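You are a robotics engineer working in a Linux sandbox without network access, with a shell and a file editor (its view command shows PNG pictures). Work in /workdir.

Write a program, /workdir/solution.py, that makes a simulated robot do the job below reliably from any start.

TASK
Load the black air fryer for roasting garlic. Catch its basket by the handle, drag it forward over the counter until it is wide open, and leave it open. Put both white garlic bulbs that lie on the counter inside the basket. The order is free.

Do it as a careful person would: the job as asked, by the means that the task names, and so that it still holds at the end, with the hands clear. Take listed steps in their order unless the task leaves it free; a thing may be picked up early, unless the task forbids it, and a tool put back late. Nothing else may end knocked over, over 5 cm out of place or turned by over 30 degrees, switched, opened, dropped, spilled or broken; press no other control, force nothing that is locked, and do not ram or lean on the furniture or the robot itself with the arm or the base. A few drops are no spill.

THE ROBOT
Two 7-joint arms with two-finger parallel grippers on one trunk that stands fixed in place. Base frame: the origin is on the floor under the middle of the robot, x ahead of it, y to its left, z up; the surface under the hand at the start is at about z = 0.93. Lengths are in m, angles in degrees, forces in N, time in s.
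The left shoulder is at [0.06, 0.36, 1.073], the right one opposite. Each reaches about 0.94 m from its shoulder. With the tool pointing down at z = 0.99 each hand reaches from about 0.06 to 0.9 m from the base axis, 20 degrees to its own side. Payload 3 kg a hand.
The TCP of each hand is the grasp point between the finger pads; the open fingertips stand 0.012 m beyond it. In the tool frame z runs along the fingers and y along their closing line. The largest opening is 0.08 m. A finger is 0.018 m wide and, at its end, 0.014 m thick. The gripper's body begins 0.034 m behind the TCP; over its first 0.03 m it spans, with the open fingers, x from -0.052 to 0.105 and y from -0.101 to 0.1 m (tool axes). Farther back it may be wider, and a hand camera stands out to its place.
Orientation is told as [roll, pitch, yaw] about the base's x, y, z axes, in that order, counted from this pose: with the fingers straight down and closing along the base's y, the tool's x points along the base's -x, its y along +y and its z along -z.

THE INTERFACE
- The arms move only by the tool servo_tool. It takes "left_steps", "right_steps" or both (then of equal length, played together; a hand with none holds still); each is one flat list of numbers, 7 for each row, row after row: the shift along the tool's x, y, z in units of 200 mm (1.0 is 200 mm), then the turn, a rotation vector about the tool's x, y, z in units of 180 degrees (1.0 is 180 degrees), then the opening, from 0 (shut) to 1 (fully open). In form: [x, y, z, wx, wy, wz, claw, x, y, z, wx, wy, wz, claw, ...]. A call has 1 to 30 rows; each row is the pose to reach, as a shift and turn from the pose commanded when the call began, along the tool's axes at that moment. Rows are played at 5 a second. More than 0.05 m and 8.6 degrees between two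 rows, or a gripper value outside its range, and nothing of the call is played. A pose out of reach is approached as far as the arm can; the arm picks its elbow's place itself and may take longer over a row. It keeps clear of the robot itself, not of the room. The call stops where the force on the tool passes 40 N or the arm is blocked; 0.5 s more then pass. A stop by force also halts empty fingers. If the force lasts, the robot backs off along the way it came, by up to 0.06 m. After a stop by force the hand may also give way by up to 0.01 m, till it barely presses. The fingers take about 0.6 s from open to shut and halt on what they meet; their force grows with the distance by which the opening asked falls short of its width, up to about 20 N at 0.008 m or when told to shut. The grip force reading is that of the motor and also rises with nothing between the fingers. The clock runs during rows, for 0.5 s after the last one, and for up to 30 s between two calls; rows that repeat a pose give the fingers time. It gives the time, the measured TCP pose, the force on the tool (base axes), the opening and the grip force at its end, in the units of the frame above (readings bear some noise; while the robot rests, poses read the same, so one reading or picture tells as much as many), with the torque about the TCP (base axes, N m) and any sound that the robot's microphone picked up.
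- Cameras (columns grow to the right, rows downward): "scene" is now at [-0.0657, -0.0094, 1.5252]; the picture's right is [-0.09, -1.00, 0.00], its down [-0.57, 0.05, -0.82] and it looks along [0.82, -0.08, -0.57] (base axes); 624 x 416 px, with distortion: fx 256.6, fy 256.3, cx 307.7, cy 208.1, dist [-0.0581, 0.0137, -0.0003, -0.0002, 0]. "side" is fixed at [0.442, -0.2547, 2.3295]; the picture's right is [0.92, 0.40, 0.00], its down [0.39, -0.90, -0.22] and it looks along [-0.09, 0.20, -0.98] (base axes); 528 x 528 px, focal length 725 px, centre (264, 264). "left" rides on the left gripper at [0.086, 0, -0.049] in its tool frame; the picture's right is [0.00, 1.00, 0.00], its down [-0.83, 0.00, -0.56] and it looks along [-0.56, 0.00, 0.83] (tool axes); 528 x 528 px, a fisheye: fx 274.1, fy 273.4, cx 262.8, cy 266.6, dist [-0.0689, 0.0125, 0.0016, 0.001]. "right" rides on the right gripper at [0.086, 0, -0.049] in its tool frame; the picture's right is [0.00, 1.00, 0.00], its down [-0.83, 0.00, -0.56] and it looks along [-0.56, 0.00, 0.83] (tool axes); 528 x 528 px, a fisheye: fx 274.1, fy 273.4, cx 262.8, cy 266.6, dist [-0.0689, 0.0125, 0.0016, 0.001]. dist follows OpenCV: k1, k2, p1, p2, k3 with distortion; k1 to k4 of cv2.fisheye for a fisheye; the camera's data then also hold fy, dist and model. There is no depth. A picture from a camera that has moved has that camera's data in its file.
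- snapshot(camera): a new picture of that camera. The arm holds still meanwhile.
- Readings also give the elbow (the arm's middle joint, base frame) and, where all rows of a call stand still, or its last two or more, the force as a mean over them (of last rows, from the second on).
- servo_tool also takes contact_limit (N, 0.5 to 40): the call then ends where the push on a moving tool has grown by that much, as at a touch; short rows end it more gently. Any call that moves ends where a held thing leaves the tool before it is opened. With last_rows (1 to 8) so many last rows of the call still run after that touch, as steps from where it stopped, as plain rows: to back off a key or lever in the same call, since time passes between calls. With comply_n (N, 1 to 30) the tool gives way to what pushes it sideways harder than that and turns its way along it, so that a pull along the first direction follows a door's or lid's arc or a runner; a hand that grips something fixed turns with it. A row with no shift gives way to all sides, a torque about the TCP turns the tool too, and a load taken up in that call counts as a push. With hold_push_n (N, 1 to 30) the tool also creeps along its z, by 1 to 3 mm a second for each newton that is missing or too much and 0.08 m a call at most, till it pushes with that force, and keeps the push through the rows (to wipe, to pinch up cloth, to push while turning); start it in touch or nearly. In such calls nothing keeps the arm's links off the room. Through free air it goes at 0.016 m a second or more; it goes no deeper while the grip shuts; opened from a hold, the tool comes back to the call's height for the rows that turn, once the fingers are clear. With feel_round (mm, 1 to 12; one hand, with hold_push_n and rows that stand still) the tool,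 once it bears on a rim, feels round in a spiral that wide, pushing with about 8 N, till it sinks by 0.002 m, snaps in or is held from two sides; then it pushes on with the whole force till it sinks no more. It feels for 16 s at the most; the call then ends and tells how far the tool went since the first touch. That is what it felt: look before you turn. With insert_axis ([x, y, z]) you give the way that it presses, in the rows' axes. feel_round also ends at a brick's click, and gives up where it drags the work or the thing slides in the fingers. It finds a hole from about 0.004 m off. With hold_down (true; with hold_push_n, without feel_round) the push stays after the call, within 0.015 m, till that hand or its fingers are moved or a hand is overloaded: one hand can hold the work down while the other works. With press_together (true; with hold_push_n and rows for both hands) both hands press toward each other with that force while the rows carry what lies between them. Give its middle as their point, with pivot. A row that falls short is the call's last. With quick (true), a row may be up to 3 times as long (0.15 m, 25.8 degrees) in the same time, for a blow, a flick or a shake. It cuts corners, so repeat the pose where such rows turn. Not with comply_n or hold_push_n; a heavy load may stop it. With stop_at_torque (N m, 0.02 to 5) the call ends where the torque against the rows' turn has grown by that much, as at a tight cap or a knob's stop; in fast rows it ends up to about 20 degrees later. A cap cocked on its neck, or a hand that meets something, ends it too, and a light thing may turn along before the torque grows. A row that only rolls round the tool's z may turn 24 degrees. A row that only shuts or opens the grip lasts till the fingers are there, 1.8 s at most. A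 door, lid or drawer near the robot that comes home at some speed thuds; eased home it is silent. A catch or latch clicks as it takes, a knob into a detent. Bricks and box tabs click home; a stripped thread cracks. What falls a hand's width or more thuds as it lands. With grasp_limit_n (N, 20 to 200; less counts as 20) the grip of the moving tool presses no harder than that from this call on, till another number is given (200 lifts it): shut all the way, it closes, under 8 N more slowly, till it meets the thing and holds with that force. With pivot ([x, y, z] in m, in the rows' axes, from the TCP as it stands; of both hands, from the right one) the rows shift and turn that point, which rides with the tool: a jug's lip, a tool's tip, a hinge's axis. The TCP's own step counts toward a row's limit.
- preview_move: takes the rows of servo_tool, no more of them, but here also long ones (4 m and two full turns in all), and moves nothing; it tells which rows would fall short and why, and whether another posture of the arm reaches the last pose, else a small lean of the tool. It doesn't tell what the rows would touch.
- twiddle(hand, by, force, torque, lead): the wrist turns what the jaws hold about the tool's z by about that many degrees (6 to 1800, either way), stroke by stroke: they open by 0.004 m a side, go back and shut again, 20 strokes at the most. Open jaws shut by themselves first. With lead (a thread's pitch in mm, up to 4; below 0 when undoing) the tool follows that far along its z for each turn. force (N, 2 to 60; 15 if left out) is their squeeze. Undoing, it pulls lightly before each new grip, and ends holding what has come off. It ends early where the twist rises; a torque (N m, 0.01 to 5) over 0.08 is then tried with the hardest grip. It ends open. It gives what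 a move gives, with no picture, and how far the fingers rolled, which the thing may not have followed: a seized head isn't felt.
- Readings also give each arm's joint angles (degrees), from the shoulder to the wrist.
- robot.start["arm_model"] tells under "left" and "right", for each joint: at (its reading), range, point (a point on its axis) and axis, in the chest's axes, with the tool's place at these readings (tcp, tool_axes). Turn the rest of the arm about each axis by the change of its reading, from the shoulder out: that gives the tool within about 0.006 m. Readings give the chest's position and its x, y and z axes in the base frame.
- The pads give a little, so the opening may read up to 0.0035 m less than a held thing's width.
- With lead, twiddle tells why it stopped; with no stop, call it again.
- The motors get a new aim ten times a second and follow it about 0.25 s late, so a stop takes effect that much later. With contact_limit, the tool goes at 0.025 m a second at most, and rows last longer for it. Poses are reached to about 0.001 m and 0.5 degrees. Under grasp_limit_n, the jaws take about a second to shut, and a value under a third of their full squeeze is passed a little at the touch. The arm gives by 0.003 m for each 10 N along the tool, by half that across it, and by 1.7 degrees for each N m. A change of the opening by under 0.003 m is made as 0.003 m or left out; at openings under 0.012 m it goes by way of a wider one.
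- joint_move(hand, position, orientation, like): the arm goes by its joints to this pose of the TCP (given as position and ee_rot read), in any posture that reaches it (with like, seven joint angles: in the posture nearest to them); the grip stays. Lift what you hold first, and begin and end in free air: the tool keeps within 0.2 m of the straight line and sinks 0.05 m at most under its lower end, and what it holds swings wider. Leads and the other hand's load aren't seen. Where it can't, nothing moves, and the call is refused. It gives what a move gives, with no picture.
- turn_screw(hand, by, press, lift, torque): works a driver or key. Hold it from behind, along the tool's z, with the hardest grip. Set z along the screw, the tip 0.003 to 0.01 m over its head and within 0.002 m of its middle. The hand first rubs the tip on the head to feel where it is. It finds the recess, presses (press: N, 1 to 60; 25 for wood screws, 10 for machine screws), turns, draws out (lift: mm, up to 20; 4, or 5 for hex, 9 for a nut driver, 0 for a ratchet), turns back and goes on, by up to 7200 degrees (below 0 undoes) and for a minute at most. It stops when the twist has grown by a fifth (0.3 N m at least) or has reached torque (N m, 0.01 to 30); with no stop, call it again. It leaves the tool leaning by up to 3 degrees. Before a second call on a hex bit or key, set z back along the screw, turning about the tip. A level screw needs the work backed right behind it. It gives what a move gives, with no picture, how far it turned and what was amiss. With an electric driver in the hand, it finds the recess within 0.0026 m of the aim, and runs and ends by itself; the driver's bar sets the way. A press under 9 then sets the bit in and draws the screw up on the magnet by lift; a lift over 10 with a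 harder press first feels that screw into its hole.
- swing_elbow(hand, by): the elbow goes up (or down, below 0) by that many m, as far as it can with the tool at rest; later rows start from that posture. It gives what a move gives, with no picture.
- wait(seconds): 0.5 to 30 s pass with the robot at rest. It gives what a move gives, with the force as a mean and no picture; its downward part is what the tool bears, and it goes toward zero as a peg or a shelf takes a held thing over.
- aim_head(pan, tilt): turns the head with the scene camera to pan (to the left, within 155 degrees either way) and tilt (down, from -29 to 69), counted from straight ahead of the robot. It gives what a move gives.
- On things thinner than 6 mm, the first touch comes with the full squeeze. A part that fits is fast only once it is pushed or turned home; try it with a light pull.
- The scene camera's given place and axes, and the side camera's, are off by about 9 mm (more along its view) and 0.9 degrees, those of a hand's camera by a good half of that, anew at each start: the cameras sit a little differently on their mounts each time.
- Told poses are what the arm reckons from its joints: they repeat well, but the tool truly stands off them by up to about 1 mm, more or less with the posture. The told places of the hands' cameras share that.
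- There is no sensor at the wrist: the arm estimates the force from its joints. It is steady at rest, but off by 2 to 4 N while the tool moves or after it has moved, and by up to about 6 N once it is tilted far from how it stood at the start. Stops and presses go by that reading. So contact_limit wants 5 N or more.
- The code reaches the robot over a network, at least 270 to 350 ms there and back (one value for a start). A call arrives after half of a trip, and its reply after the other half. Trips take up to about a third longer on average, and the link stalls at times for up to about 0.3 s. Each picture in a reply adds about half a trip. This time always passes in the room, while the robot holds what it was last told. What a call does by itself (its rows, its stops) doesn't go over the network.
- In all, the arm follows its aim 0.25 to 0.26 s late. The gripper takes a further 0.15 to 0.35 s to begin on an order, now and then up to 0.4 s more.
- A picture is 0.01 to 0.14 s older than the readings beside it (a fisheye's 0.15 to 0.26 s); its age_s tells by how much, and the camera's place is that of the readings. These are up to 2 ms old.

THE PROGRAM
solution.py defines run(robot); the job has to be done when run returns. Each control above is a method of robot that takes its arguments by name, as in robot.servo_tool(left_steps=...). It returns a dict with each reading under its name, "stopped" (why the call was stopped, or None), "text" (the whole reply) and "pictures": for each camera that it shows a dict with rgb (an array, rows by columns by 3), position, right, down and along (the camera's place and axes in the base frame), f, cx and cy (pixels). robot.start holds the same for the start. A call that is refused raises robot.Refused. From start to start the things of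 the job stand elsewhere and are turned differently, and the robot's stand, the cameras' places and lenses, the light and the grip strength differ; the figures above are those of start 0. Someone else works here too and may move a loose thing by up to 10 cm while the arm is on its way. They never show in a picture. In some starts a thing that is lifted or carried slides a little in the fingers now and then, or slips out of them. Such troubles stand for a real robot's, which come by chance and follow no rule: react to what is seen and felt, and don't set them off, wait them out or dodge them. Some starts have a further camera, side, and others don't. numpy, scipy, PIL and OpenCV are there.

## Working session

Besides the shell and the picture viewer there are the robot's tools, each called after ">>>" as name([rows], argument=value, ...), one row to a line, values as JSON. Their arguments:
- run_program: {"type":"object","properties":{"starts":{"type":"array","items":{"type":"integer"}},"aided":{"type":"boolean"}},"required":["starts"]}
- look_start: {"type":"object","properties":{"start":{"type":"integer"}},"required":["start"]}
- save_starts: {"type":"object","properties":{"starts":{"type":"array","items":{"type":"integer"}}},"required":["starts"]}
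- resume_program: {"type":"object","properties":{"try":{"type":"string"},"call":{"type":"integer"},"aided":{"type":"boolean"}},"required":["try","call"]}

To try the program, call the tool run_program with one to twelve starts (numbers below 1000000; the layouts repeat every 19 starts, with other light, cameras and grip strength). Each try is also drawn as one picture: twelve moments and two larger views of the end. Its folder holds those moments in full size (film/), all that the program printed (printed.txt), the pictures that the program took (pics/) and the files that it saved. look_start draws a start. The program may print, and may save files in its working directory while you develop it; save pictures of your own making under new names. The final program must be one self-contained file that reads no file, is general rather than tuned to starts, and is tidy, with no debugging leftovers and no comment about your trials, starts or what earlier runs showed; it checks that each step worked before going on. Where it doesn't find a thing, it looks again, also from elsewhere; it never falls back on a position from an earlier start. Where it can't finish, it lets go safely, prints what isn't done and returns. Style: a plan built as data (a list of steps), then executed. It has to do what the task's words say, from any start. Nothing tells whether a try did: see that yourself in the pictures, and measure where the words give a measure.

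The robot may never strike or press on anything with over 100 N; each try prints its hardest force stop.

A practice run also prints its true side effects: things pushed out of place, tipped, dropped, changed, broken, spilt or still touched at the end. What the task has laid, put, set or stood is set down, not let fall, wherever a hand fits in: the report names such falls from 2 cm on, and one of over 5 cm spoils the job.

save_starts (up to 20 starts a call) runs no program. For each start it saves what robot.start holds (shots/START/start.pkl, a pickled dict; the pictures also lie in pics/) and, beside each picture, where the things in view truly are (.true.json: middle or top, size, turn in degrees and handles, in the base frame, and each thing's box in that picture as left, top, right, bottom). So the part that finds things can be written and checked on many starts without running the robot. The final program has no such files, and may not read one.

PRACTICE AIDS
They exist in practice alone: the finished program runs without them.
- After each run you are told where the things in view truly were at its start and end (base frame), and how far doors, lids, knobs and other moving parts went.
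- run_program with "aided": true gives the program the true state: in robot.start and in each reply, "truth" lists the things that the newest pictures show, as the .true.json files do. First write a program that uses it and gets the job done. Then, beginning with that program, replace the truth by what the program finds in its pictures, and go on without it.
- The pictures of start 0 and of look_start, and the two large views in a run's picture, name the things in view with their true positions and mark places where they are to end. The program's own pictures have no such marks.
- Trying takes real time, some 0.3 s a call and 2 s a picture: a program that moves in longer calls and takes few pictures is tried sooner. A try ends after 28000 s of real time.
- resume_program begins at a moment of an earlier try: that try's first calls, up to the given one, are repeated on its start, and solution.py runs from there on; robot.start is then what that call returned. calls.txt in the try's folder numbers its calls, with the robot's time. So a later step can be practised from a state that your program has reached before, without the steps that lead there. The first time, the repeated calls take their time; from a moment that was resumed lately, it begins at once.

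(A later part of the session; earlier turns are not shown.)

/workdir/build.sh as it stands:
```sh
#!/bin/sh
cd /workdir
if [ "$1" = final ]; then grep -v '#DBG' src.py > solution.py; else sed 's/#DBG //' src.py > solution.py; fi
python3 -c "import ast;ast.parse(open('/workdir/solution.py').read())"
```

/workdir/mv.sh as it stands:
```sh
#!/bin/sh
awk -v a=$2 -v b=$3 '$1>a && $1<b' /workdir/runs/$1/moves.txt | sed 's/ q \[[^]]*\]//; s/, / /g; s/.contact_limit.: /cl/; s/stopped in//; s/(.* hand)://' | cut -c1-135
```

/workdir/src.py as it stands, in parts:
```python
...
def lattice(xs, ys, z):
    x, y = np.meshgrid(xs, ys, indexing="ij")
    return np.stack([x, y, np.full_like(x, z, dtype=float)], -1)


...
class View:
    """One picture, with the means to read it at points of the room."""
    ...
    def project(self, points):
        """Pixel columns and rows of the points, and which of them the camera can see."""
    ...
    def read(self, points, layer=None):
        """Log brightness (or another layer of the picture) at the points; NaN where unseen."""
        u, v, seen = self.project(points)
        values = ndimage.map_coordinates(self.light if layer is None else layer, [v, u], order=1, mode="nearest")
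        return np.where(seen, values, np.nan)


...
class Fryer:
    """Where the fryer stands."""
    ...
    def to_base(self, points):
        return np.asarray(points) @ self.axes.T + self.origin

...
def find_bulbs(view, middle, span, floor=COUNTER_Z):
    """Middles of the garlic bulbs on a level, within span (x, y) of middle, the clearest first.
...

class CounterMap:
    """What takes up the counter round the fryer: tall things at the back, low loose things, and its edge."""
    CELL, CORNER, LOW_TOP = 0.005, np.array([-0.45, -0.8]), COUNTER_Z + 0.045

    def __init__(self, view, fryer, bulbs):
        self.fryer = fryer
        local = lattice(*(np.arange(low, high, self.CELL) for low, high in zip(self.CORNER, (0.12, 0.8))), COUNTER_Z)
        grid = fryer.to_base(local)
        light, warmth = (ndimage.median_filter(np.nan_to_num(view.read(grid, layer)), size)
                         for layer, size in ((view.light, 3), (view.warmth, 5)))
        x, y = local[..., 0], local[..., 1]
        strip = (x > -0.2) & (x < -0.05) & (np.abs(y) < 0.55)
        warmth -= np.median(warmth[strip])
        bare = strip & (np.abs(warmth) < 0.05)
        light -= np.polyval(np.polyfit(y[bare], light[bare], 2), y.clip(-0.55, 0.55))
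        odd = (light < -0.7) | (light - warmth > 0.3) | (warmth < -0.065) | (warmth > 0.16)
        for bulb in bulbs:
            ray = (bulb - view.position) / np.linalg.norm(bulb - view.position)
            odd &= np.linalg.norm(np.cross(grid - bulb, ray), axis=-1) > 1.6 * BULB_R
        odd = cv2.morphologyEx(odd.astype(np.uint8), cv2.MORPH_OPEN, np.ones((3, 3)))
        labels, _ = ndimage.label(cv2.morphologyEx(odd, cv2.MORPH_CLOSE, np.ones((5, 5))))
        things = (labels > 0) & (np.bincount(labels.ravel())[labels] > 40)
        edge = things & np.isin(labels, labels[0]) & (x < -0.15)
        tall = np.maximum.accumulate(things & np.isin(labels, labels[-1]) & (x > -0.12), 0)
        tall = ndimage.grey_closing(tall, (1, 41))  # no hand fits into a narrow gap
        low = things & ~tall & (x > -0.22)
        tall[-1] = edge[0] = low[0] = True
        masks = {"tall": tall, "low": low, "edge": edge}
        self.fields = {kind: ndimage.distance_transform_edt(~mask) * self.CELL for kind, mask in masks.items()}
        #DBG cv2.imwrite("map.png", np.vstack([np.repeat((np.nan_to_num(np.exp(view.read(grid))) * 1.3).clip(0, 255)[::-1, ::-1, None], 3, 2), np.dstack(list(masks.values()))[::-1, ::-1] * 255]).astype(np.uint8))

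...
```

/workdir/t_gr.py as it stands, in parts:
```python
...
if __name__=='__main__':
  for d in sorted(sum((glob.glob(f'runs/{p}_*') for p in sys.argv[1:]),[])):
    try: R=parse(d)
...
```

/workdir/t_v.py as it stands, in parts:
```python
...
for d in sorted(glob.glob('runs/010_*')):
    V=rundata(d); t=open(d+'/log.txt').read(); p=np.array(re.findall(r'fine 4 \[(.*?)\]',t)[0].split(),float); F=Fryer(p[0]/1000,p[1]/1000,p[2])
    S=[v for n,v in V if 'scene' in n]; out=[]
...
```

View /workdir/v/m206.png

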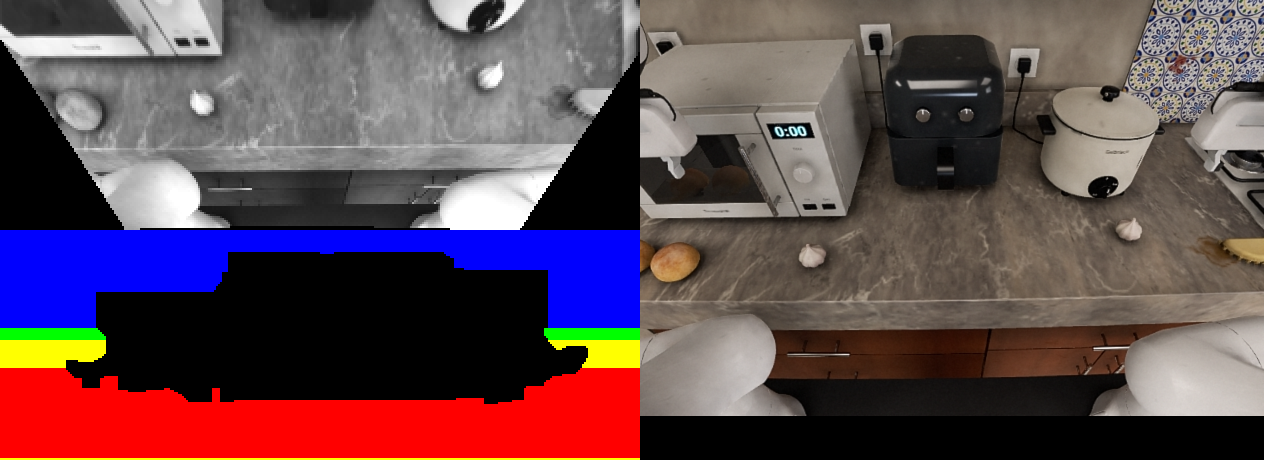

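```bash
cd /workdir && cp src.py src_before_map.py && python3 - <<'E'
s=open('src.py').read()
def rep(a,b):
    global s
    assert s.count(a)==1,a
    s=s.replace(a,b)
rep('''        edge = things & np.isin(labels, labels[0]) & (x < -0.15)
        tall = np.maximum.accumulate(things & np.isin(labels, labels[-1]) & (x > -0.12), 0)
''','''        unseen = ndimage.binary_dilation(~view.project(grid)[2], iterations=3)
        edge = joined_to_row(things, 0) & (x < -0.15)
        tall = np.maximum.accumulate((joined_to_row(things & ~unseen, -1) | unseen) & (x > -0.12), 0)
''')
rep('''class CounterMap:
''','''def joined_to_row(mask, row):
    labels, _ = ndimage.label(mask)
    return mask & np.isin(labels, labels[row])


class CounterMap:
''')
open('src.py','w').write(s)
E
cat > t_map.py <<'E'
import sys,glob,json,re,cv2,numpy as np,importlib.util
def load(p,n):
    sp=importlib.util.spec_from_file_location(n,p);m=importlib.util.module_from_spec(sp);sp.loader.exec_module(m);return m
A=load('src_before_map.py','a');B=load('src.py','b')
rows=[]
for d in sorted(sum((glob.glob(f'runs/{p}_*') for p in sys.argv[1:]),[])):
    log=open(d+'/log.txt').read()
    num=lambda t:np.array(re.findall(r'-?\d+\.?\d*',t),float)
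    mount=num(re.findall(r'mount \[.*\] \d+ (\[.*\])',log)[2])/1000
    fr=num(re.findall(r'fine 4 (\[.*?\])',log)[0])
    f=sorted(glob.glob(d+'/pics/*scene.png'))[3]
    pic=json.load(open(f[:-4]+'.json'));pic['rgb']=cv2.imread(f)[...,::-1]
    out=[]
    for M in (A,B):
        v=M.View(pic,mount);fry=M.Fryer(fr[0]/1000,fr[1]/1000,fr[2])
        m=M.CounterMap(v,fry,M.find_bulbs(v,fry.to_base([-0.1,0,0]),(0.2,0.68)))
        local=M.lattice(np.arange(-0.45,0.12,0.005),np.arange(-0.8,0.8,0.005),0.93)
        g=np.nan_to_num(np.exp(v.read(fry.to_base(local)))).clip(0,255)
        im=np.dstack([g*0.7+90*(m.fields[k]==0) for k in('tall','low','edge')]).clip(0,255).astype(np.uint8)[::-1,::-1].copy()
        cv2.putText(im,d[-3:],(140,105),0,0.5,(255,255,255));out.append(im)
    rows.append(np.hstack(out))
if len(rows)%2: rows.append(rows[0]*0)
cv2.imwrite('v/maps.png',np.hstack([np.vstack(rows[::2]),np.vstack(rows[1::2])]))
E
python3 t_map.py 016 017
```

```text
(no output)
```

View /workdir/v/maps.png

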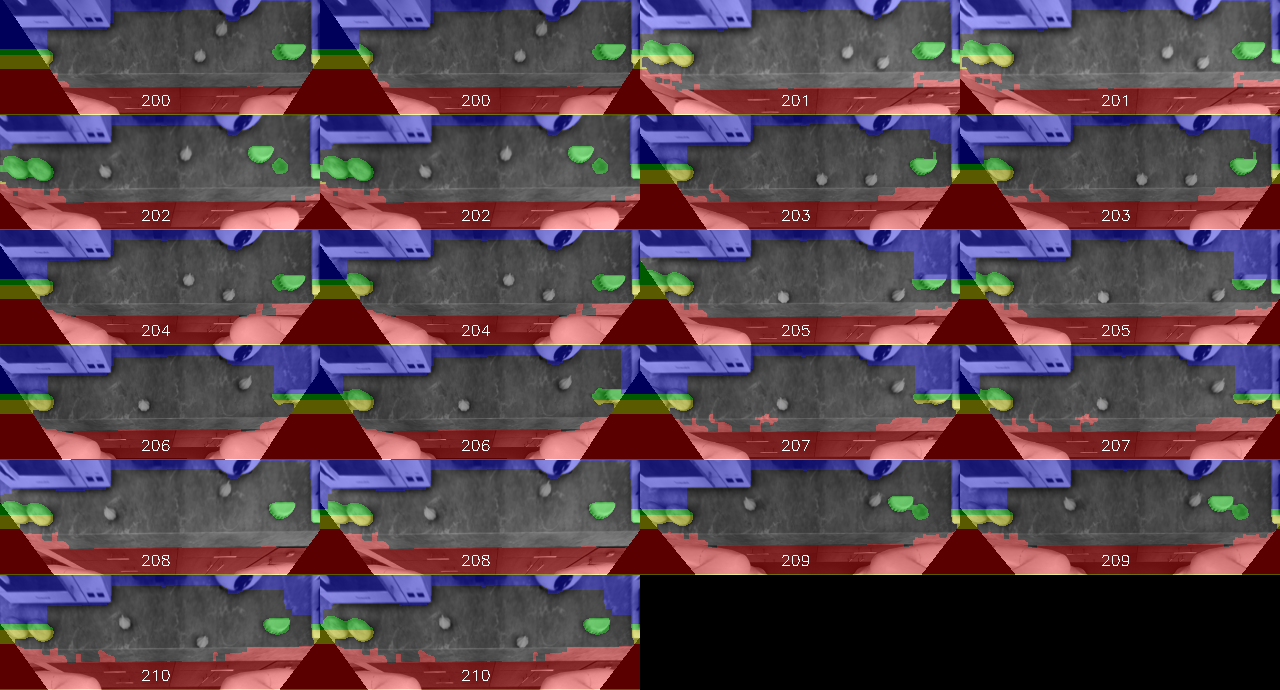

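```bash
cd /workdir && python3 - <<'E'
s=open('src.py').read()
def rep(a,b):
    global s
    assert s.count(a)==1,a
    s=s.replace(a,b)
rep('''        unseen = ndimage.binary_dilation(~view.project(grid)[2], iterations=3)
''','''        margin = ndimage.binary_dilation(~view.project(grid)[2] | (np.abs(y) > 0.72), iterations=3)
''')
rep('''(joined_to_row(things & ~unseen, -1) | unseen) & (x > -0.12), 0)''','''joined_to_row(things & ~margin, -1) & (x > -0.12), 0)''')
open('src.py','w').write(s)
E
python3 t_map.py 016 017
```

```text
(no output)
```

View /workdir/v/maps.png

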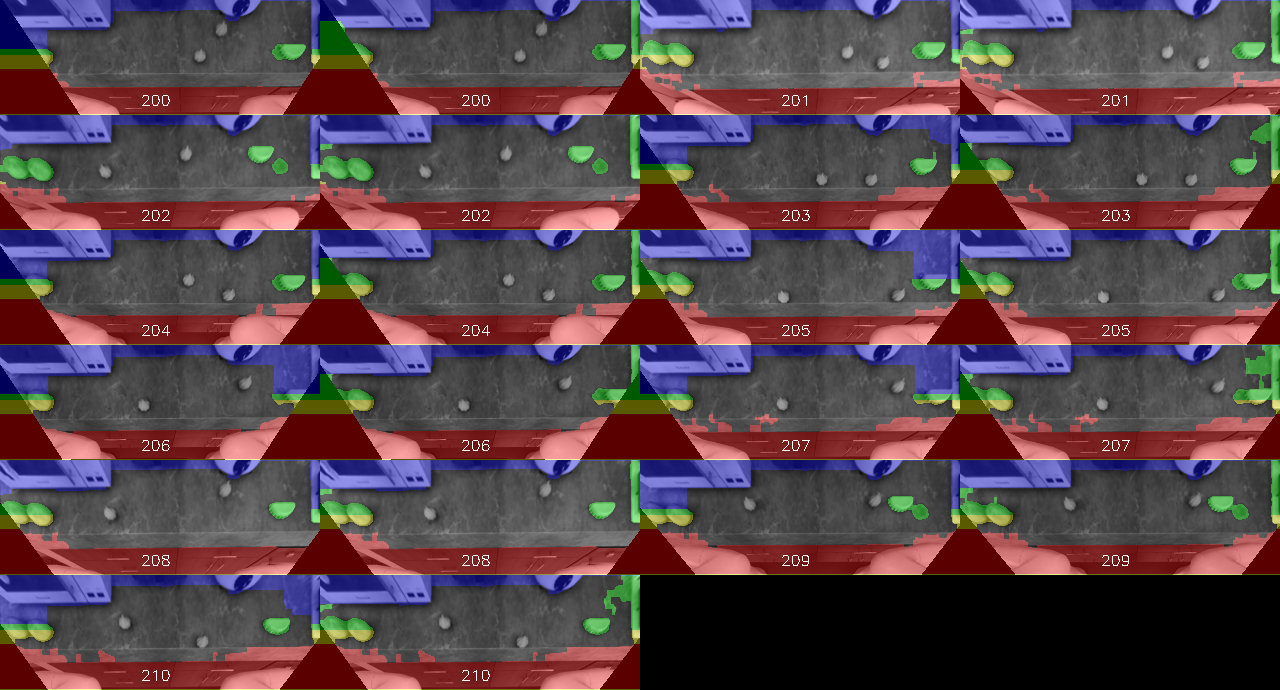

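```bash
cd /workdir && ./build.sh final && awk 'length>120{print FILENAME":"FNR": "length}' solution.py; ./build.sh
```

```text
(no output)
```

>>> run_program(starts=[211,212,213,214,215,216,217,218])

```text
start 211: the program ran to its end; ended at 325 s after 144 calls; force stops 0; side effects: none; picture: runs/018_start211/film.png
truly, at the start (base frame, m): air fryer basket middle [0.667, 0.05, 1.018], slid to 0.0 (shut 0.0, open 0.195); garlic bulb middle [0.407, 0.249, 0.957], turned -139.0 degrees; garlic bulb middle [0.357, -0.279, 0.957], turned 98.0 degrees; air fryer temperature dial middle [0.598, 0.095, 1.16], turned to 0.0 degrees (shut 0.0, open 270.0); rice cooker lid middle [0.683, -0.33, 1.145], turned -90.0 degrees; microwave time dial middle [0.503, 0.342, 1.087], turned to -0.0 degrees (shut 0.0, open 330.0); air fryer timer dial middle [0.598, 0.005, 1.16], turned to 0.0 degrees (shut 0.0, open 270.0); rice cooker heat dial middle [0.553, -0.33, 0.982], turned to 210.0 degrees (shut 210.0, open 0.0); rice cooker middle [0.683, -0.33, 1.025], turned -90.0 degrees; microwave start button middle [0.512, 0.319, 0.979], slid to -0.0 (shut 0.0, open 0.002); microwave stop button middle [0.512, 0.363, 0.979], slid to -0.0 (shut 0.0, open 0.002); empanada middle [0.462, -0.45, 0.941], turned 90.0 degrees; rice cooker plug middle [0.938, -0.18, 1.13], turned -90.0 degrees; rice cooker cord middle [0.876, -0.216, 0.972]; microwave door middle [0.528, 0.586, 1.081], turned to 0.0 degrees (shut 0.0, open 100.0); air fryer cord middle [0.902, 0.229, 1.021]
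truly, at the end (base frame, m): air fryer basket middle [0.472, 0.05, 1.018], slid to 0.195 (shut 0.0, open 0.195); garlic bulb middle [0.622, 0.051, 0.989], turned -115.0 degrees; air fryer basket inside top [0.55, 0.05, 0.962], turned -90.0 degrees; garlic bulb middle [0.562, 0.05, 0.989], turned 111.0 degrees; microwave time dial middle [0.503, 0.342, 1.087], turned to -0.0 degrees (shut 0.0, open 330.0); microwave door middle [0.528, 0.586, 1.081], turned to 0.0 degrees (shut 0.0, open 100.0); empanada middle [0.462, -0.45, 0.941], turned 90.0 degrees; bread roll middle [0.38, 0.63, 0.953]; microwave stop button middle [0.512, 0.363, 0.979], slid to -0.0 (shut 0.0, open 0.002); microwave start button middle [0.512, 0.319, 0.979], slid to -0.0 (shut 0.0, open 0.002); rice cooker heat dial middle [0.553, -0.33, 0.982], turned to 210.0 degrees (shut 210.0, open 0.0); bread roll middle [0.39, 0.74, 0.953]; rice cooker lid middle [0.683, -0.33, 1.145], turned -90.0 degrees
truly, parts that move: air fryer basket slides from 0 (shut) to 195 (open) mm: 0 at the start, 0 to 195 on the way, 195 at the end; air fryer temperature dial turns from 0 (shut) to 270 (open) degrees: 0 at the start, 0 to 0 on the way, 0 at the end; microwave time dial turns from 0 (shut) to 330 (open) degrees: -0 at the start, -0 to -0 on the way, -0 at the end; air fryer timer dial turns from 0 (shut) to 270 (open) degrees: 0 at the start, 0 to 0 on the way, 0 at the end; rice cooker heat dial turns from 210 (shut) to 0 (open) degrees: 210 at the start, 210 to 210 on the way, 210 at the end; microwave start button slides from 0 (shut) to 2 (open) mm: -0 at the start, -0 to -0 on the way, -0 at the end; microwave stop button slides from 0 (shut) to 2 (open) mm: -0 at the start, -0 to -0 on the way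, -0 at the end; microwave door turns from 0 (shut) to 100 (open) degrees: 0 at the start, 0 to 0 on the way, 0 at the end
Setback: stopped in row 6 (left hand): the held thing left the tool
Done: the basket is open, with both bulbs inside.

start 212: the program ran to its end; ended at 315 s after 133 calls; force stops 0; side effects: none; picture: runs/018_start212/film.png
truly, at the start (base frame, m): air fryer basket middle [0.717, 0.05, 1.018], slid to 0.0 (shut 0.0, open 0.195); garlic bulb middle [0.397, -0.076, 0.957], turned -103.0 degrees; garlic bulb middle [0.393, -0.244, 0.957], turned 62.0 degrees; microwave time dial middle [0.553, 0.342, 1.087], turned to -0.0 degrees (shut 0.0, open 330.0); air fryer temperature dial middle [0.648, 0.095, 1.16], turned to 0.0 degrees (shut 0.0, open 270.0); microwave start button middle [0.562, 0.32, 0.979], slid to -0.0 (shut 0.0, open 0.002); air fryer timer dial middle [0.648, 0.005, 1.16], turned to 0.0 degrees (shut 0.0, open 270.0); microwave stop button middle [0.562, 0.364, 0.979], slid to -0.0 (shut 0.0, open 0.002); rice cooker lid middle [0.733, -0.33, 1.145], turned -90.0 degrees; rice cooker heat dial middle [0.603, -0.33, 0.982], turned to 210.0 degrees (shut 210.0, open 0.0); rice cooker middle [0.733, -0.33, 1.025], turned -90.0 degrees; microwave door middle [0.578, 0.586, 1.081], turned to 0.0 degrees (shut 0.0, open 100.0)
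truly, at the end (base frame, m): air fryer basket middle [0.523, 0.05, 1.018], slid to 0.1949 (shut 0.0, open 0.195); garlic bulb middle [0.671, 0.052, 0.989], turned -78.0 degrees; air fryer basket inside top [0.6, 0.05, 0.962], turned -90.0 degrees; garlic bulb middle [0.603, 0.049, 0.989], turned 68.0 degrees; microwave time dial middle [0.553, 0.342, 1.087], turned to -0.0 degrees (shut 0.0, open 330.0); microwave door middle [0.578, 0.586, 1.081], turned to 0.0 degrees (shut 0.0, open 100.0); bread roll middle [0.43, 0.63, 0.953]; empanada middle [0.446, -0.627, 0.941], turned 90.0 degrees; microwave stop button middle [0.562, 0.364, 0.979], slid to -0.0 (shut 0.0, open 0.002); microwave start button middle [0.562, 0.32, 0.979], slid to -0.0 (shut 0.0, open 0.002); rice cooker heat dial middle [0.603, -0.33, 0.982], turned to 210.0 degrees (shut 210.0, open 0.0); bread roll middle [0.44, 0.74, 0.953]
truly, parts that move: air fryer basket slides from 0 (shut) to 195 (open) mm: 0 at the start, 0 to 195 on the way, 194.9 at the end; microwave time dial turns from 0 (shut) to 330 (open) degrees: -0 at the start, -0 to -0 on the way, -0 at the end; air fryer temperature dial turns from 0 (shut) to 270 (open) degrees: 0 at the start, 0 to 0 on the way, 0 at the end; microwave start button slides from 0 (shut) to 2 (open) mm: -0 at the start, -0 to -0 on the way, -0 at the end; air fryer timer dial turns from 0 (shut) to 270 (open) degrees: 0 at the start, 0 to 0 on the way, 0 at the end; microwave stop button slides from 0 (shut) to 2 (open) mm: -0 at the start, -0 to -0 on the way, -0 at the end; rice cooker heat dial turns from 210 (shut) to 0 (open) degrees: 210 at the start, 210 to 210 on the way, 210 at the end; microwave door turns from 0 (shut) to 100 (open) degrees: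 0 at the start, 0 to 0 on the way, 0 at the end
Setback: the bulb is no longer there
Done: the basket is open, with both bulbs inside.

start 213: the program ran to its end; ended at 340 s after 147 calls; force stops 0; side effects: none; picture: runs/018_start213/film.png
truly, at the start (base frame, m): air fryer basket middle [0.717, 0.1, 1.018], slid to 0.0 (shut 0.0, open 0.195); garlic bulb middle [0.488, 0.243, 0.957], turned 73.0 degrees; garlic bulb middle [0.378, -0.299, 0.957], turned -172.0 degrees; microwave time dial middle [0.553, 0.391, 1.087], turned to -0.0 degrees (shut 0.0, open 330.0); air fryer temperature dial middle [0.648, 0.145, 1.16], turned to 0.0 degrees (shut 0.0, open 270.0); rice cooker lid middle [0.733, -0.28, 1.145], turned -90.0 degrees; air fryer timer dial middle [0.648, 0.055, 1.16], turned to 0.0 degrees (shut 0.0, open 270.0); microwave start button middle [0.562, 0.369, 0.979], slid to -0.0 (shut 0.0, open 0.002); rice cooker heat dial middle [0.603, -0.28, 0.982], turned to 210.0 degrees (shut 210.0, open 0.0); microwave stop button middle [0.562, 0.413, 0.979], slid to -0.0 (shut 0.0, open 0.002); rice cooker middle [0.733, -0.28, 1.025], turned -90.0 degrees; microwave door middle [0.578, 0.636, 1.081], turned to 0.0 degrees (shut 0.0, open 100.0); empanada middle [0.445, -0.456, 0.941], turned 90.0 degrees
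truly, at the end (base frame, m): air fryer basket middle [0.523, 0.1, 1.018], slid to 0.1946 (shut 0.0, open 0.195); garlic bulb middle [0.672, 0.098, 0.989], turned 67.0 degrees; air fryer basket inside top [0.6, 0.1, 0.962], turned -90.0 degrees; garlic bulb middle [0.605, 0.099, 0.989], turned -171.0 degrees; microwave time dial middle [0.553, 0.391, 1.087], turned to -0.0 degrees (shut 0.0, open 330.0); empanada middle [0.445, -0.456, 0.941], turned 90.0 degrees; microwave stop button middle [0.562, 0.413, 0.979], slid to -0.0 (shut 0.0, open 0.002); microwave door middle [0.578, 0.636, 1.081], turned to 0.0 degrees (shut 0.0, open 100.0); microwave start button middle [0.562, 0.369, 0.979], slid to -0.0 (shut 0.0, open 0.002); bread roll middle [0.43, 0.68, 0.953]; rice cooker heat dial middle [0.603, -0.28, 0.982], turned to 210.0 degrees (shut 210.0, open 0.0)
truly, parts that move: air fryer basket slides from 0 (shut) to 195 (open) mm: 0 at the start, 0 to 194.9 on the way, 194.6 at the end; microwave time dial turns from 0 (shut) to 330 (open) degrees: -0 at the start, -0 to -0 on the way, -0 at the end; air fryer temperature dial turns from 0 (shut) to 270 (open) degrees: 0 at the start, 0 to 0 on the way, 0 at the end; air fryer timer dial turns from 0 (shut) to 270 (open) degrees: 0 at the start, 0 to 0 on the way, 0 at the end; microwave start button slides from 0 (shut) to 2 (open) mm: -0 at the start, -0 to -0 on the way, -0 at the end; rice cooker heat dial turns from 210 (shut) to 0 (open) degrees: 210 at the start, 210 to 210 on the way, 210 at the end; microwave stop button slides from 0 (shut) to 2 (open) mm: -0 at the start, -0 to -0 on the way, -0 at the end; microwave door turns from 0 (shut) to 100 (open) degrees: 0 at the start, 0 to 0 on the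 way, 0 at the end
Setback: stopped in row 9 (right hand): the held thing left the tool
Done: the basket is open, with both bulbs inside.

start 214: the program ran to its end; ended at 304 s after 125 calls; force stops 0; side effects: none; picture: runs/018_start214/film.png
truly, at the start (base frame, m): air fryer basket middle [0.717, 0.1, 1.018], slid to 0.0 (shut 0.0, open 0.195); garlic bulb middle [0.493, 0.518, 0.957], turned 86.0 degrees; garlic bulb middle [0.388, 0.308, 0.957], turned -170.0 degrees; air fryer timer dial middle [0.648, 0.055, 1.16], turned to 0.0 degrees (shut 0.0, open 270.0); air fryer temperature dial middle [0.648, 0.145, 1.16], turned to 0.0 degrees (shut 0.0, open 270.0); microwave time dial middle [0.552, 0.392, 1.087], turned to -0.0 degrees (shut 0.0, open 330.0); rice cooker lid middle [0.733, -0.28, 1.145], turned -90.0 degrees; microwave door middle [0.578, 0.636, 1.081], turned to 0.0 degrees (shut 0.0, open 100.0); microwave stop button middle [0.562, 0.414, 0.979], slid to -0.0 (shut 0.0, open 0.002); microwave start button middle [0.562, 0.37, 0.979], slid to -0.0 (shut 0.0, open 0.002); rice cooker heat dial middle [0.603, -0.28, 0.982], turned to 210.0 degrees (shut 210.0, open 0.0); rice cooker middle [0.733, -0.28, 1.025], turned -90.0 degrees; empanada middle [0.445, -0.239, 0.941], turned 90.0 degrees; bread roll middle [0.43, 0.68, 0.953]
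truly, at the end (base frame, m): air fryer basket middle [0.523, 0.1, 1.018], slid to 0.1943 (shut 0.0, open 0.195); garlic bulb middle [0.599, 0.1, 0.989], turned 68.0 degrees; air fryer basket inside top [0.6, 0.1, 0.962], turned -90.0 degrees; garlic bulb middle [0.673, 0.098, 0.989], turned 157.0 degrees; microwave time dial middle [0.552, 0.392, 1.087], turned to -0.0 degrees (shut 0.0, open 330.0); microwave stop button middle [0.562, 0.414, 0.979], slid to -0.0 (shut 0.0, open 0.002); microwave door middle [0.578, 0.636, 1.081], turned to 0.0 degrees (shut 0.0, open 100.0); microwave start button middle [0.562, 0.37, 0.979], slid to -0.0 (shut 0.0, open 0.002); bread roll middle [0.43, 0.68, 0.953]; empanada middle [0.445, -0.239, 0.941], turned 90.0 degrees; rice cooker heat dial middle [0.603, -0.28, 0.982], turned to 210.0 degrees (shut 210.0, open 0.0)
truly, parts that move: air fryer basket slides from 0 (shut) to 195 (open) mm: 0 at the start, 0 to 195 on the way, 194.3 at the end; air fryer timer dial turns from 0 (shut) to 270 (open) degrees: 0 at the start, 0 to 0 on the way, 0 at the end; air fryer temperature dial turns from 0 (shut) to 270 (open) degrees: 0 at the start, 0 to 0 on the way, 0 at the end; microwave time dial turns from 0 (shut) to 330 (open) degrees: -0 at the start, -0 to -0 on the way, -0 at the end; microwave door turns from 0 (shut) to 100 (open) degrees: 0 at the start, 0 to 0 on the way, 0 at the end; microwave stop button slides from 0 (shut) to 2 (open) mm: -0 at the start, -0 to -0 on the way, -0 at the end; microwave start button slides from 0 (shut) to 2 (open) mm: -0 at the start, -0 to -0 on the way, -0 at the end; rice cooker heat dial turns from 210 (shut) to 0 (open) degrees: 210 at the start, 210 to 210 on the way, 210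 at the end
Setback: stopped in row 8 (left hand): the held thing left the tool
Done: the basket is open, with both bulbs inside.

start 215: the program ran to its end; ended at 779 s after 291 calls; force stops 0; side effects: garlic is still touched; picture: runs/018_start215/film.png
truly, at the start (base frame, m): air fryer basket middle [0.667, 0.05, 1.018], slid to 0.0 (shut 0.0, open 0.195); garlic bulb middle [0.332, 0.197, 0.957], turned 19.0 degrees; garlic bulb middle [0.346, 0.09, 0.957], turned -167.0 degrees; microwave time dial middle [0.503, 0.342, 1.087], turned to -0.0 degrees (shut 0.0, open 330.0); air fryer timer dial middle [0.598, 0.005, 1.16], turned to 0.0 degrees (shut 0.0, open 270.0); air fryer temperature dial middle [0.598, 0.095, 1.16], turned to 0.0 degrees (shut 0.0, open 270.0); microwave start button middle [0.512, 0.319, 0.979], slid to -0.0 (shut 0.0, open 0.002); rice cooker lid middle [0.683, -0.33, 1.145], turned -90.0 degrees; microwave stop button middle [0.512, 0.363, 0.979], slid to -0.0 (shut 0.0, open 0.002); rice cooker heat dial middle [0.553, -0.33, 0.982], turned to 210.0 degrees (shut 210.0, open 0.0); microwave door middle [0.528, 0.586, 1.081], turned to 0.0 degrees (shut 0.0, open 100.0); rice cooker middle [0.683, -0.33, 1.025], turned -90.0 degrees; empanada middle [0.395, -0.403, 0.941], turned 90.0 degrees; rice cooker plug middle [0.938, -0.18, 1.13], turned -90.0 degrees; bread roll middle [0.38, 0.63, 0.953]; rice cooker cord middle [0.876, -0.216, 0.972]
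truly, at the end (base frame, m): air fryer basket middle [0.667, 0.05, 1.018], slid to 0.0 (shut 0.0, open 0.195); garlic bulb middle [0.39, 0.302, 1.038], turned 7.0 degrees; garlic bulb middle [0.392, 0.301, 0.957], turned 178.0 degrees; microwave start button middle [0.512, 0.319, 0.979], slid to -0.0 (shut 0.0, open 0.002); microwave stop button middle [0.512, 0.363, 0.979], slid to -0.0 (shut 0.0, open 0.002); empanada middle [0.395, -0.403, 0.941], turned 90.0 degrees; microwave door middle [0.528, 0.586, 1.081], turned to 0.0 degrees (shut 0.0, open 100.0); air fryer temperature dial middle [0.598, 0.095, 1.16], turned to 0.0 degrees (shut 0.0, open 270.0); bread roll middle [0.38, 0.63, 0.953]; rice cooker heat dial middle [0.553, -0.33, 0.982], turned to 210.0 degrees (shut 210.0, open 0.0); vegetable top drawer middle [0.537, 0.36, 0.692], slid to 0.0 (shut 0.0, open 0.457); air fryer timer dial middle [0.598, 0.005, 1.16], turned to 0.0 degrees (shut 0.0, open 270.0); rice cooker lid middle [0.683, -0.33, 1.145], turned -90.0 degrees; microwave turntable middle [0.708, 0.577, 0.978], turned to 0.0 degrees (shut 0.0, open 90.0); bread roll middle [0.39, 0.74, 0.953]
truly, parts that move: air fryer basket slides from 0 (shut) to 195 (open) mm: 0 at the start, 0 to 0 on the way, 0 at the end; microwave time dial turns from 0 (shut) to 330 (open) degrees: -0 at the start, -0 to -0 on the way, -0 at the end; air fryer timer dial turns from 0 (shut) to 270 (open) degrees: 0 at the start, 0 to 0 on the way, 0 at the end; air fryer temperature dial turns from 0 (shut) to 270 (open) degrees: 0 at the start, 0 to 0 on the way, 0 at the end; microwave start button slides from 0 (shut) to 2 (open) mm: -0 at the start, -0 to -0 on the way, -0 at the end; microwave stop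 button slides from 0 (shut) to 2 (open) mm: -0 at the start, -0 to -0 on the way, -0 at the end; rice cooker heat dial turns from 210 (shut) to 0 (open) degrees: 210 at the start, 210 to 210 on the way, 210 at the end; microwave door turns from 0 (shut) to 100 (open) degrees: 0 at the start, 0 to 0 on the way, 0 at the end
much as was asked
Setback: stopped in row 9 (left hand): the force on the tool changed by as much as was asked
Setback: stopped in row 9 (left hand): the force on the tool changed by as much as was asked
Setback: stopped in row 9 (left hand): the force on the tool changed by as much as was asked
Setback: stopped in row 9 (left hand): the force on the tool changed by as much as was asked
Setback: stopped in row 9 (left hand): the force on the tool changed by as much as was asked
Setback: stopped in row 9 (left hand): the force on the tool changed by as much as was asked
Setback: stopped in row 9 (left hand): the force on the tool changed by as much as was asked
Setback: stopped in row 9 (left hand): the force on the tool changed by as much as was asked
Setback: stopped in row 9 (left hand): the force on the tool changed by as much as was asked
Setback: stopped in row 9 (left hand): the force on the tool changed by as much as was asked
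Setback: stopped in row 9 (left hand): the force on the tool changed by as much as was asked
Setback: stopped in row 9 (left hand): the force on the tool changed by as much as was asked
Setback: stopped in row 9 (left hand): the force on the tool changed by as much as was asked
Setback: stopped in row 9 (left hand): the force on the tool changed by as much as was asked
Setback: stopped in row 9 (left hand): the force on the tool changed by as much as was asked
Setback: stopped in row 9 (left hand): the force on the tool changed by as much as was asked
Setback: stopped in row 9 (left hand): the force on the tool changed by as much as was asked
Setback: stopped in row 9 (left hand): the force on the tool changed by as much as was asked
Setback: stopped in row 9 (left hand): the force on the tool changed by as much as was asked
Setback: stopped in row 9 (left hand): the force on the tool changed by as much as was asked
Setback: stopped in row 9 (left hand): the force on the tool changed by as much as was asked
Setback: stopped in row 10 (left hand): the force on the tool changed by as much as was asked
Setback: stopped in row 9 (left hand): the force on the tool changed by as much as was asked
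Setback: stopped in row 9 (left hand): the force on the tool changed by as much as was asked
Setback: stopped in row 9 (left hand): the force on the tool changed by as much as was asked
Not done: the hands are empty; the scene is surveyed; the basket is wide open; one bulb is in the basket; both bulbs are in the basket; the hands are clear

start 216: the program ran to its end; ended at 307 s after 125 calls; force stops 0; side effects: none; picture: runs/018_start216/film.png
truly, at the start (base frame, m): air fryer basket middle [0.617, 0.0, 1.018], slid to 0.0 (shut 0.0, open 0.195); garlic bulb middle [0.437, -0.186, 0.957], turned -18.0 degrees; garlic bulb middle [0.284, -0.254, 0.957], turned 65.0 degrees; air fryer temperature dial middle [0.548, 0.045, 1.16], turned to 0.0 degrees (shut 0.0, open 270.0); rice cooker lid middle [0.633, -0.38, 1.145], turned -90.0 degrees; air fryer timer dial middle [0.548, -0.045, 1.16], turned to 0.0 degrees (shut 0.0, open 270.0); rice cooker heat dial middle [0.503, -0.38, 0.982], turned to 210.0 degrees (shut 210.0, open 0.0); microwave time dial middle [0.453, 0.292, 1.087], turned to -0.0 degrees (shut 0.0, open 330.0); rice cooker middle [0.633, -0.38, 1.025], turned -90.0 degrees; microwave start button middle [0.462, 0.269, 0.979], slid to -0.0 (shut 0.0, open 0.002); microwave stop button middle [0.462, 0.314, 0.979], slid to -0.0 (shut 0.0, open 0.002); air fryer plug middle [0.888, 0.185, 1.2], turned -90.0 degrees; rice cooker plug middle [0.888, -0.23, 1.13], turned -90.0 degrees; air fryer cord middle [0.852, 0.179, 1.021]; rice cooker cord middle [0.826, -0.266, 0.972]
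truly, at the end (base frame, m): air fryer basket middle [0.423, 0.0, 1.018], slid to 0.1948 (shut 0.0, open 0.195); garlic bulb middle [0.573, -0.003, 0.989], turned -24.0 degrees; air fryer basket inside top [0.5, 0.0, 0.962], turned -90.0 degrees; garlic bulb middle [0.521, 0.0, 0.989], turned 65.0 degrees; microwave door middle [0.478, 0.536, 1.081], turned to 0.0 degrees (shut 0.0, open 100.0); microwave time dial middle [0.453, 0.292, 1.087], turned to -0.0 degrees (shut 0.0, open 330.0); bread roll middle [0.33, 0.58, 0.953]; microwave stop button middle [0.462, 0.314, 0.979], slid to -0.0 (shut 0.0, open 0.002); rice cooker heat dial middle [0.503, -0.38, 0.982], turned to 210.0 degrees (shut 210.0, open 0.0); microwave start button middle [0.462, 0.269, 0.979], slid to -0.0 (shut 0.0, open 0.002); rice cooker lid middle [0.633, -0.38, 1.145], turned -90.0 degrees; empanada middle [0.345, -0.664, 0.941], turned 90.0 degrees; bread roll middle [0.34, 0.69, 0.953]; rice cooker middle [0.633, -0.38, 1.025], turned -90.0 degrees; microwave turntable middle [0.658, 0.528, 0.978], turned to 0.0 degrees (shut 0.0, open 90.0)
truly, parts that move: air fryer basket slides from 0 (shut) to 195 (open) mm: 0 at the start, 0 to 195 on the way, 194.8 at the end; air fryer temperature dial turns from 0 (shut) to 270 (open) degrees: 0 at the start, 0 to 0 on the way, 0 at the end; air fryer timer dial turns from 0 (shut) to 270 (open) degrees: 0 at the start, 0 to 0 on the way, 0 at the end; rice cooker heat dial turns from 210 (shut) to 0 (open) degrees: 210 at the start, 210 to 210 on the way, 210 at the end; microwave time dial turns from 0 (shut) to 330 (open) degrees: -0 at the start, -0 to -0 on the way, -0 at the end; microwave start button slides from 0 (shut) to 2 (open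) mm: -0 at the start, -0 to -0 on the way, -0 at the end; microwave stop button slides from 0 (shut) to 2 (open) mm: -0 at the start, -0 to -0 on the way, -0 at the end; microwave door turns from 0 (shut) to 100 (open) degrees: 0 at the start, 0 to 0 on the way, 0 at the end
Done: the basket is open, with both bulbs inside.

start 217: the program ran to its end; ended at 322 s after 138 calls; force stops 0; side effects: none; picture: runs/018_start217/film.png
truly, at the start (base frame, m): air fryer basket middle [0.667, 0.05, 1.018], slid to 0.0 (shut 0.0, open 0.195); garlic bulb middle [0.422, 0.215, 0.957], turned 72.0 degrees; garlic bulb middle [0.376, -0.169, 0.957], turned 112.0 degrees; microwave time dial middle [0.503, 0.342, 1.087], turned to -0.0 degrees (shut 0.0, open 330.0); microwave start button middle [0.512, 0.32, 0.979], slid to -0.0 (shut 0.0, open 0.002); air fryer timer dial middle [0.598, 0.005, 1.16], turned to 0.0 degrees (shut 0.0, open 270.0); microwave stop button middle [0.512, 0.364, 0.979], slid to -0.0 (shut 0.0, open 0.002); air fryer temperature dial middle [0.598, 0.095, 1.16], turned to 0.0 degrees (shut 0.0, open 270.0); rice cooker lid middle [0.683, -0.33, 1.145], turned -90.0 degrees; microwave door middle [0.528, 0.586, 1.081], turned to 0.0 degrees (shut 0.0, open 100.0); rice cooker heat dial middle [0.553, -0.33, 0.982], turned to 210.0 degrees (shut 210.0, open 0.0); rice cooker middle [0.683, -0.33, 1.025], turned -90.0 degrees; empanada middle [0.395, -0.347, 0.941], turned 90.0 degrees; bread roll middle [0.38, 0.63, 0.953]; microwave turntable middle [0.708, 0.578, 0.978], turned to 0.0 degrees (shut 0.0, open 90.0); rice cooker plug middle [0.938, -0.18, 1.13], turned -90.0 degrees
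truly, at the end (base frame, m): air fryer basket middle [0.473, 0.05, 1.018], slid to 0.1949 (shut 0.0, open 0.195); garlic bulb middle [0.623, 0.048, 0.989], turned 67.0 degrees; air fryer basket inside top [0.55, 0.05, 0.962], turned -90.0 degrees; garlic bulb middle [0.554, 0.054, 0.987], turned 106.0 degrees; microwave time dial middle [0.503, 0.342, 1.087], turned to -0.0 degrees (shut 0.0, open 330.0); microwave door middle [0.528, 0.586, 1.081], turned to 0.0 degrees (shut 0.0, open 100.0); empanada middle [0.395, -0.347, 0.941], turned 90.0 degrees; microwave stop button middle [0.512, 0.364, 0.979], slid to -0.0 (shut 0.0, open 0.002); bread roll middle [0.38, 0.63, 0.953]; microwave start button middle [0.512, 0.32, 0.979], slid to -0.0 (shut 0.0, open 0.002); rice cooker heat dial middle [0.553, -0.33, 0.982], turned to 210.0 degrees (shut 210.0, open 0.0); bread roll middle [0.39, 0.74, 0.953]; rice cooker lid middle [0.683, -0.33, 1.145], turned -90.0 degrees
truly, parts that move: air fryer basket slides from 0 (shut) to 195 (open) mm: 0 at the start, 0 to 195 on the way, 194.9 at the end; microwave time dial turns from 0 (shut) to 330 (open) degrees: -0 at the start, -0 to -0 on the way, -0 at the end; microwave start button slides from 0 (shut) to 2 (open) mm: -0 at the start, -0 to -0 on the way, -0 at the end; air fryer timer dial turns from 0 (shut) to 270 (open) degrees: 0 at the start, 0 to 0 on the way, 0 at the end; microwave stop button slides from 0 (shut) to 2 (open) mm: -0 at the start, -0 to -0 on the way, -0 at the end; air fryer temperature dial turns from 0 (shut) to 270 (open) degrees: 0 at the start, 0 to 0 on the way, 0 at the end; microwave door turns from 0 (shut) to 100 (open) degrees: 0 at the start, 0 to 0 on the way, 0 at the end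; rice cooker heat dial turns from 210 (shut) to 0 (open) degrees: 210 at the start, 210 to 210 on the way, 210 at the end
Setback: stopped in row 5 (right hand): the held thing left the tool
Done: the basket is open, with both bulbs inside.

start 218: the program ran to its end; ended at 307 s after 131 calls; force stops 0; side effects: none; picture: runs/018_start218/film.png
truly, at the start (base frame, m): air fryer basket middle [0.717, 0.0, 1.018], slid to 0.0 (shut 0.0, open 0.195); garlic bulb middle [0.388, 0.303, 0.957], turned 153.0 degrees; garlic bulb middle [0.499, -0.203, 0.957], turned -167.0 degrees; microwave time dial middle [0.553, 0.292, 1.087], turned to -0.0 degrees (shut 0.0, open 330.0); rice cooker lid middle [0.733, -0.38, 1.145], turned -90.0 degrees; air fryer timer dial middle [0.648, -0.045, 1.16], turned to 0.0 degrees (shut 0.0, open 270.0); rice cooker heat dial middle [0.603, -0.38, 0.982], turned to 210.0 degrees (shut 210.0, open 0.0); rice cooker middle [0.733, -0.38, 1.025], turned -90.0 degrees; microwave door middle [0.578, 0.536, 1.081], turned to 0.0 degrees (shut 0.0, open 100.0); microwave stop button middle [0.562, 0.314, 0.979], slid to -0.0 (shut 0.0, open 0.002); microwave start button middle [0.562, 0.269, 0.979], slid to -0.0 (shut 0.0, open 0.002); air fryer temperature dial middle [0.648, 0.045, 1.16], turned to 0.0 degrees (shut 0.0, open 270.0); rice cooker plug middle [0.988, -0.23, 1.13], turned -90.0 degrees; rice cooker cord middle [0.926, -0.266, 0.972]; microwave turntable middle [0.758, 0.528, 0.978], turned to 0.0 degrees (shut 0.0, open 90.0); empanada middle [0.41, -0.5, 0.941], turned 90.0 degrees
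truly, at the end (base frame, m): air fryer basket middle [0.523, 0.0, 1.018], slid to 0.1943 (shut 0.0, open 0.195); garlic bulb middle [0.604, -0.001, 0.989], turned 132.0 degrees; air fryer basket inside top [0.6, 0.0, 0.962], turned -90.0 degrees; garlic bulb middle [0.673, -0.002, 0.989], turned -158.0 degrees; empanada middle [0.41, -0.5, 0.941], turned 90.0 degrees; microwave door middle [0.578, 0.536, 1.081], turned to 0.0 degrees (shut 0.0, open 100.0); bread roll middle [0.43, 0.58, 0.953]; microwave time dial middle [0.553, 0.292, 1.087], turned to -0.0 degrees (shut 0.0, open 330.0); microwave stop button middle [0.562, 0.314, 0.979], slid to -0.0 (shut 0.0, open 0.002); bread roll middle [0.44, 0.69, 0.953]; rice cooker heat dial middle [0.603, -0.38, 0.982], turned to 210.0 degrees (shut 210.0, open 0.0); microwave start button middle [0.562, 0.269, 0.979], slid to -0.0 (shut 0.0, open 0.002)
truly, parts that move: air fryer basket slides from 0 (shut) to 195 (open) mm: 0 at the start, 0 to 194.9 on the way, 194.3 at the end; microwave time dial turns from 0 (shut) to 330 (open) degrees: -0 at the start, -0 to -0 on the way, -0 at the end; air fryer timer dial turns from 0 (shut) to 270 (open) degrees: 0 at the start, 0 to 0 on the way, 0 at the end; rice cooker heat dial turns from 210 (shut) to 0 (open) degrees: 210 at the start, 210 to 210 on the way, 210 at the end; microwave door turns from 0 (shut) to 100 (open) degrees: 0 at the start, 0 to 0 on the way, 0 at the end; microwave stop button slides from 0 (shut) to 2 (open) mm: -0 at the start, -0 to -0 on the way, -0 at the end; microwave start button slides from 0 (shut) to 2 (open) mm: -0 at the start, -0 to -0 on the way, -0 at the end; air fryer temperature dial turns from 0 (shut) to 270 (open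) degrees: 0 at the start, 0 to 0 on the way, 0 at the end
Done: the basket is open, with both bulbs inside.
```

```bash
cd /workdir && grep -v "mount\|fine [12]" runs/018_start215/log.txt | cut -c1-130 | head -48; ./mv.sh 018_start215 95 175 | cut -c1-105
```

```text
STEP the cameras are calibrated 0.0
STEP the fryer is found 20.4
  rough [0.535 0.05  0.   ] 1.17 0.57
  fine 4 [541.   51.2  -0.4] 0.65
  slide 0.006
    patch [0.3305 0.1984] 0.7 warm 0.00 0.12
    patch [0.344  0.0904] 0.68 warm 0.00 0.12
    weak [0.54  0.557] 0.22
    patch [0.641  0.7609] 0.34 warm -0.08 0.19
  loose [[-0.212, 0.146], [-0.197, 0.038]]
STEP no bulb is in the basket's way 59.2
  grasp left 0.1 -15 [-0.197  0.038] [[0.138 0.229 0.015]]
    weak [0.282 0.12 ] 0.24
    patch [0.3306 0.2   ] 0.34 warm 0.21 0.25
    patch [0.3471 0.0915] 0.82 warm 0.18 0.28
  slide 0.005
    patch [0.33   0.1979] 0.77 warm 0.01 0.12
    patch [0.3885 0.3034] 0.59 warm 0.03 0.12
  loose [[-0.212, 0.145], [-0.154, 0.251]]
STEP no bulb is in the basket's way 102.4
  grasp left 0.2 0 [-0.212  0.145] [[0.17  0.161 0.032]]
    patch [0.3328 0.1981] 0.77 warm 0.16 0.27
SETBACK stopped in row 9 (left hand): the force on the tool changed by as much 139.6
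SETBACK stopped in row 9 (left hand): the force on the tool changed by as much 165.1
SETBACK stopped in row 9 (left hand): the force on the tool changed by as much 190.7
SETBACK stopped in row 9 (left hand): the force on the tool changed by as much 216.2
SETBACK stopped in row 9 (left hand): the force on the tool changed by as much 241.7
SETBACK stopped in row 9 (left hand): the force on the tool changed by as much 267.3
SETBACK stopped in row 9 (left hand): the force on the tool changed by as much 292.9
SETBACK stopped in row 9 (left hand): the force on the tool changed by as much 318.4
SETBACK stopped in row 9 (left hand): the force on the tool changed by as much 343.9
SETBACK stopped in row 9 (left hand): the force on the tool changed by as much 369.5
SETBACK stopped in row 9 (left hand): the force on the tool changed by as much 395.1
SETBACK stopped in row 9 (left hand): the force on the tool changed by as much 420.7
SETBACK stopped in row 9 (left hand): the force on the tool changed by as much 446.2
SETBACK stopped in row 9 (left hand): the force on the tool changed by as much 472.2
SETBACK stopped in row 9 (left hand): the force on the tool changed by as much 497.6
SETBACK stopped in row 9 (left hand): the force on the tool changed by as much 523.2
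SETBACK stopped in row 9 (left hand): the force on the tool changed by as much 548.8
SETBACK stopped in row 9 (left hand): the force on the tool changed by as much 574.2
SETBACK stopped in row 9 (left hand): the force on the tool changed by as much 599.8
SETBACK stopped in row 9 (left hand): the force on the tool changed by as much 625.3
SETBACK stopped in row 9 (left hand): the force on the tool changed by as much 650.8
SETBACK stopped in row 9 (left hand): the force on the tool changed by as much 676.3
SETBACK stopped in row 10 (left hand): the force on the tool changed by as muc 702.0
SETBACK stopped in row 9 (left hand): the force on the tool changed by as much 727.4
SETBACK stopped in row 9 (left hand): the force on the tool changed by as much 753.0
SETBACK stopped in row 9 (left hand): the force on the tool changed by as much 778.5
98.9 left [0.3747 0.3016 1.0207] [0.3 -14.8 0.1] F [-2.2 1.5 2.0] gap 0.0797 {cl10} 
102.4 left [0.2977 0.4503 1.219] [-0.2 -0.4 0.2] F [-1.1 1.3 2.3] gap 0.0797  
107.7 left [0.3288 0.1986 1.0224] [0.2 -0.1 -0.2] F [-1.0 2.3 2.4] gap 0.0797  
112.7 left [0.3338 0.1977 0.9531] [0.1 0.4 -0.1] F [-0.4 2.4 3.1] gap 0.0797 {cl10} 
114.7 left [0.3336 0.1977 0.9531] [0.2 0.4 -0.1] F [-0.4 2.3 3.0] gap 0.049 grip 
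118.5 left [0.4122 0.1985 1.0334] [-0.2 -0.1 0.2] F [0.3 0.3 2.7] gap 0.049  
121.0 left [0.4119 0.1984 1.15] [-0.2 -0.1 0.2] F [-0.5 1.7 2.4] gap 0.049  
122.2 left [0.3625 0.199 1.1495] [-0.3 -0.1 0.2] F [0.3 1.4 1.7] gap 0.049  
124.1 left [0.3625 0.3024 1.1498] [0.3 -0.1 -14.8] F [-1.4 2.0 3.1] gap 0.049  
126.5 left [0.3931 0.3024 1.1503] [-0.3 -0.1 -15.3] F [-0.7 1.3 1.8] gap 0.049 {cl10} 
133.3 left [0.393 0.302 1.0332] [0.0 -0.1 -15.0] F [-0.2 2.6 2.2] gap 0.049 {cl10} 
136.0 left [0.3925 0.3021 1.0072] [0.0 0.0 -15.0] F [0.0 3.4 2.9] gap 0.049 {cl10}  row 9  the force on t
139.6 left [0.3925 0.3025 1.0333] [0.0 -0.1 -15.0] F [1.2 1.4 3.0] gap 0.049  
147.2 left [0.3932 0.3022 1.1496] [0.0 0.0 -15.0] F [-1.4 2.8 0.7] gap 0.049 {cl10} 
149.6 left [0.3628 0.3026 1.1505] [0.0 -0.1 -15.0] F [2.0 1.8 2.6] gap 0.049 {cl10} 
152.0 left [0.3929 0.3017 1.1498] [0.0 0.0 -15.0] F [-1.5 2.7 3.9] gap 0.049 {cl10} 
158.9 left [0.3928 0.303 1.0325] [0.0 0.0 -15.0] F [-0.4 0.5 4.3] gap 0.049 {cl10} 
161.5 left [0.393 0.3025 1.0072] [0.0 0.0 -15.0] F [-0.5 3.3 3.6] gap 0.049 {cl10}  row 9  the force on t
165.1 left [0.3926 0.303 1.0324] [0.0 -0.1 -15.0] F [-0.8 0.6 2.7] gap 0.049  
172.7 left [0.3928 0.3027 1.1499] [0.0 0.0 -15.0] F [-0.9 2.8 2.4] gap 0.0486 {cl10} 
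```

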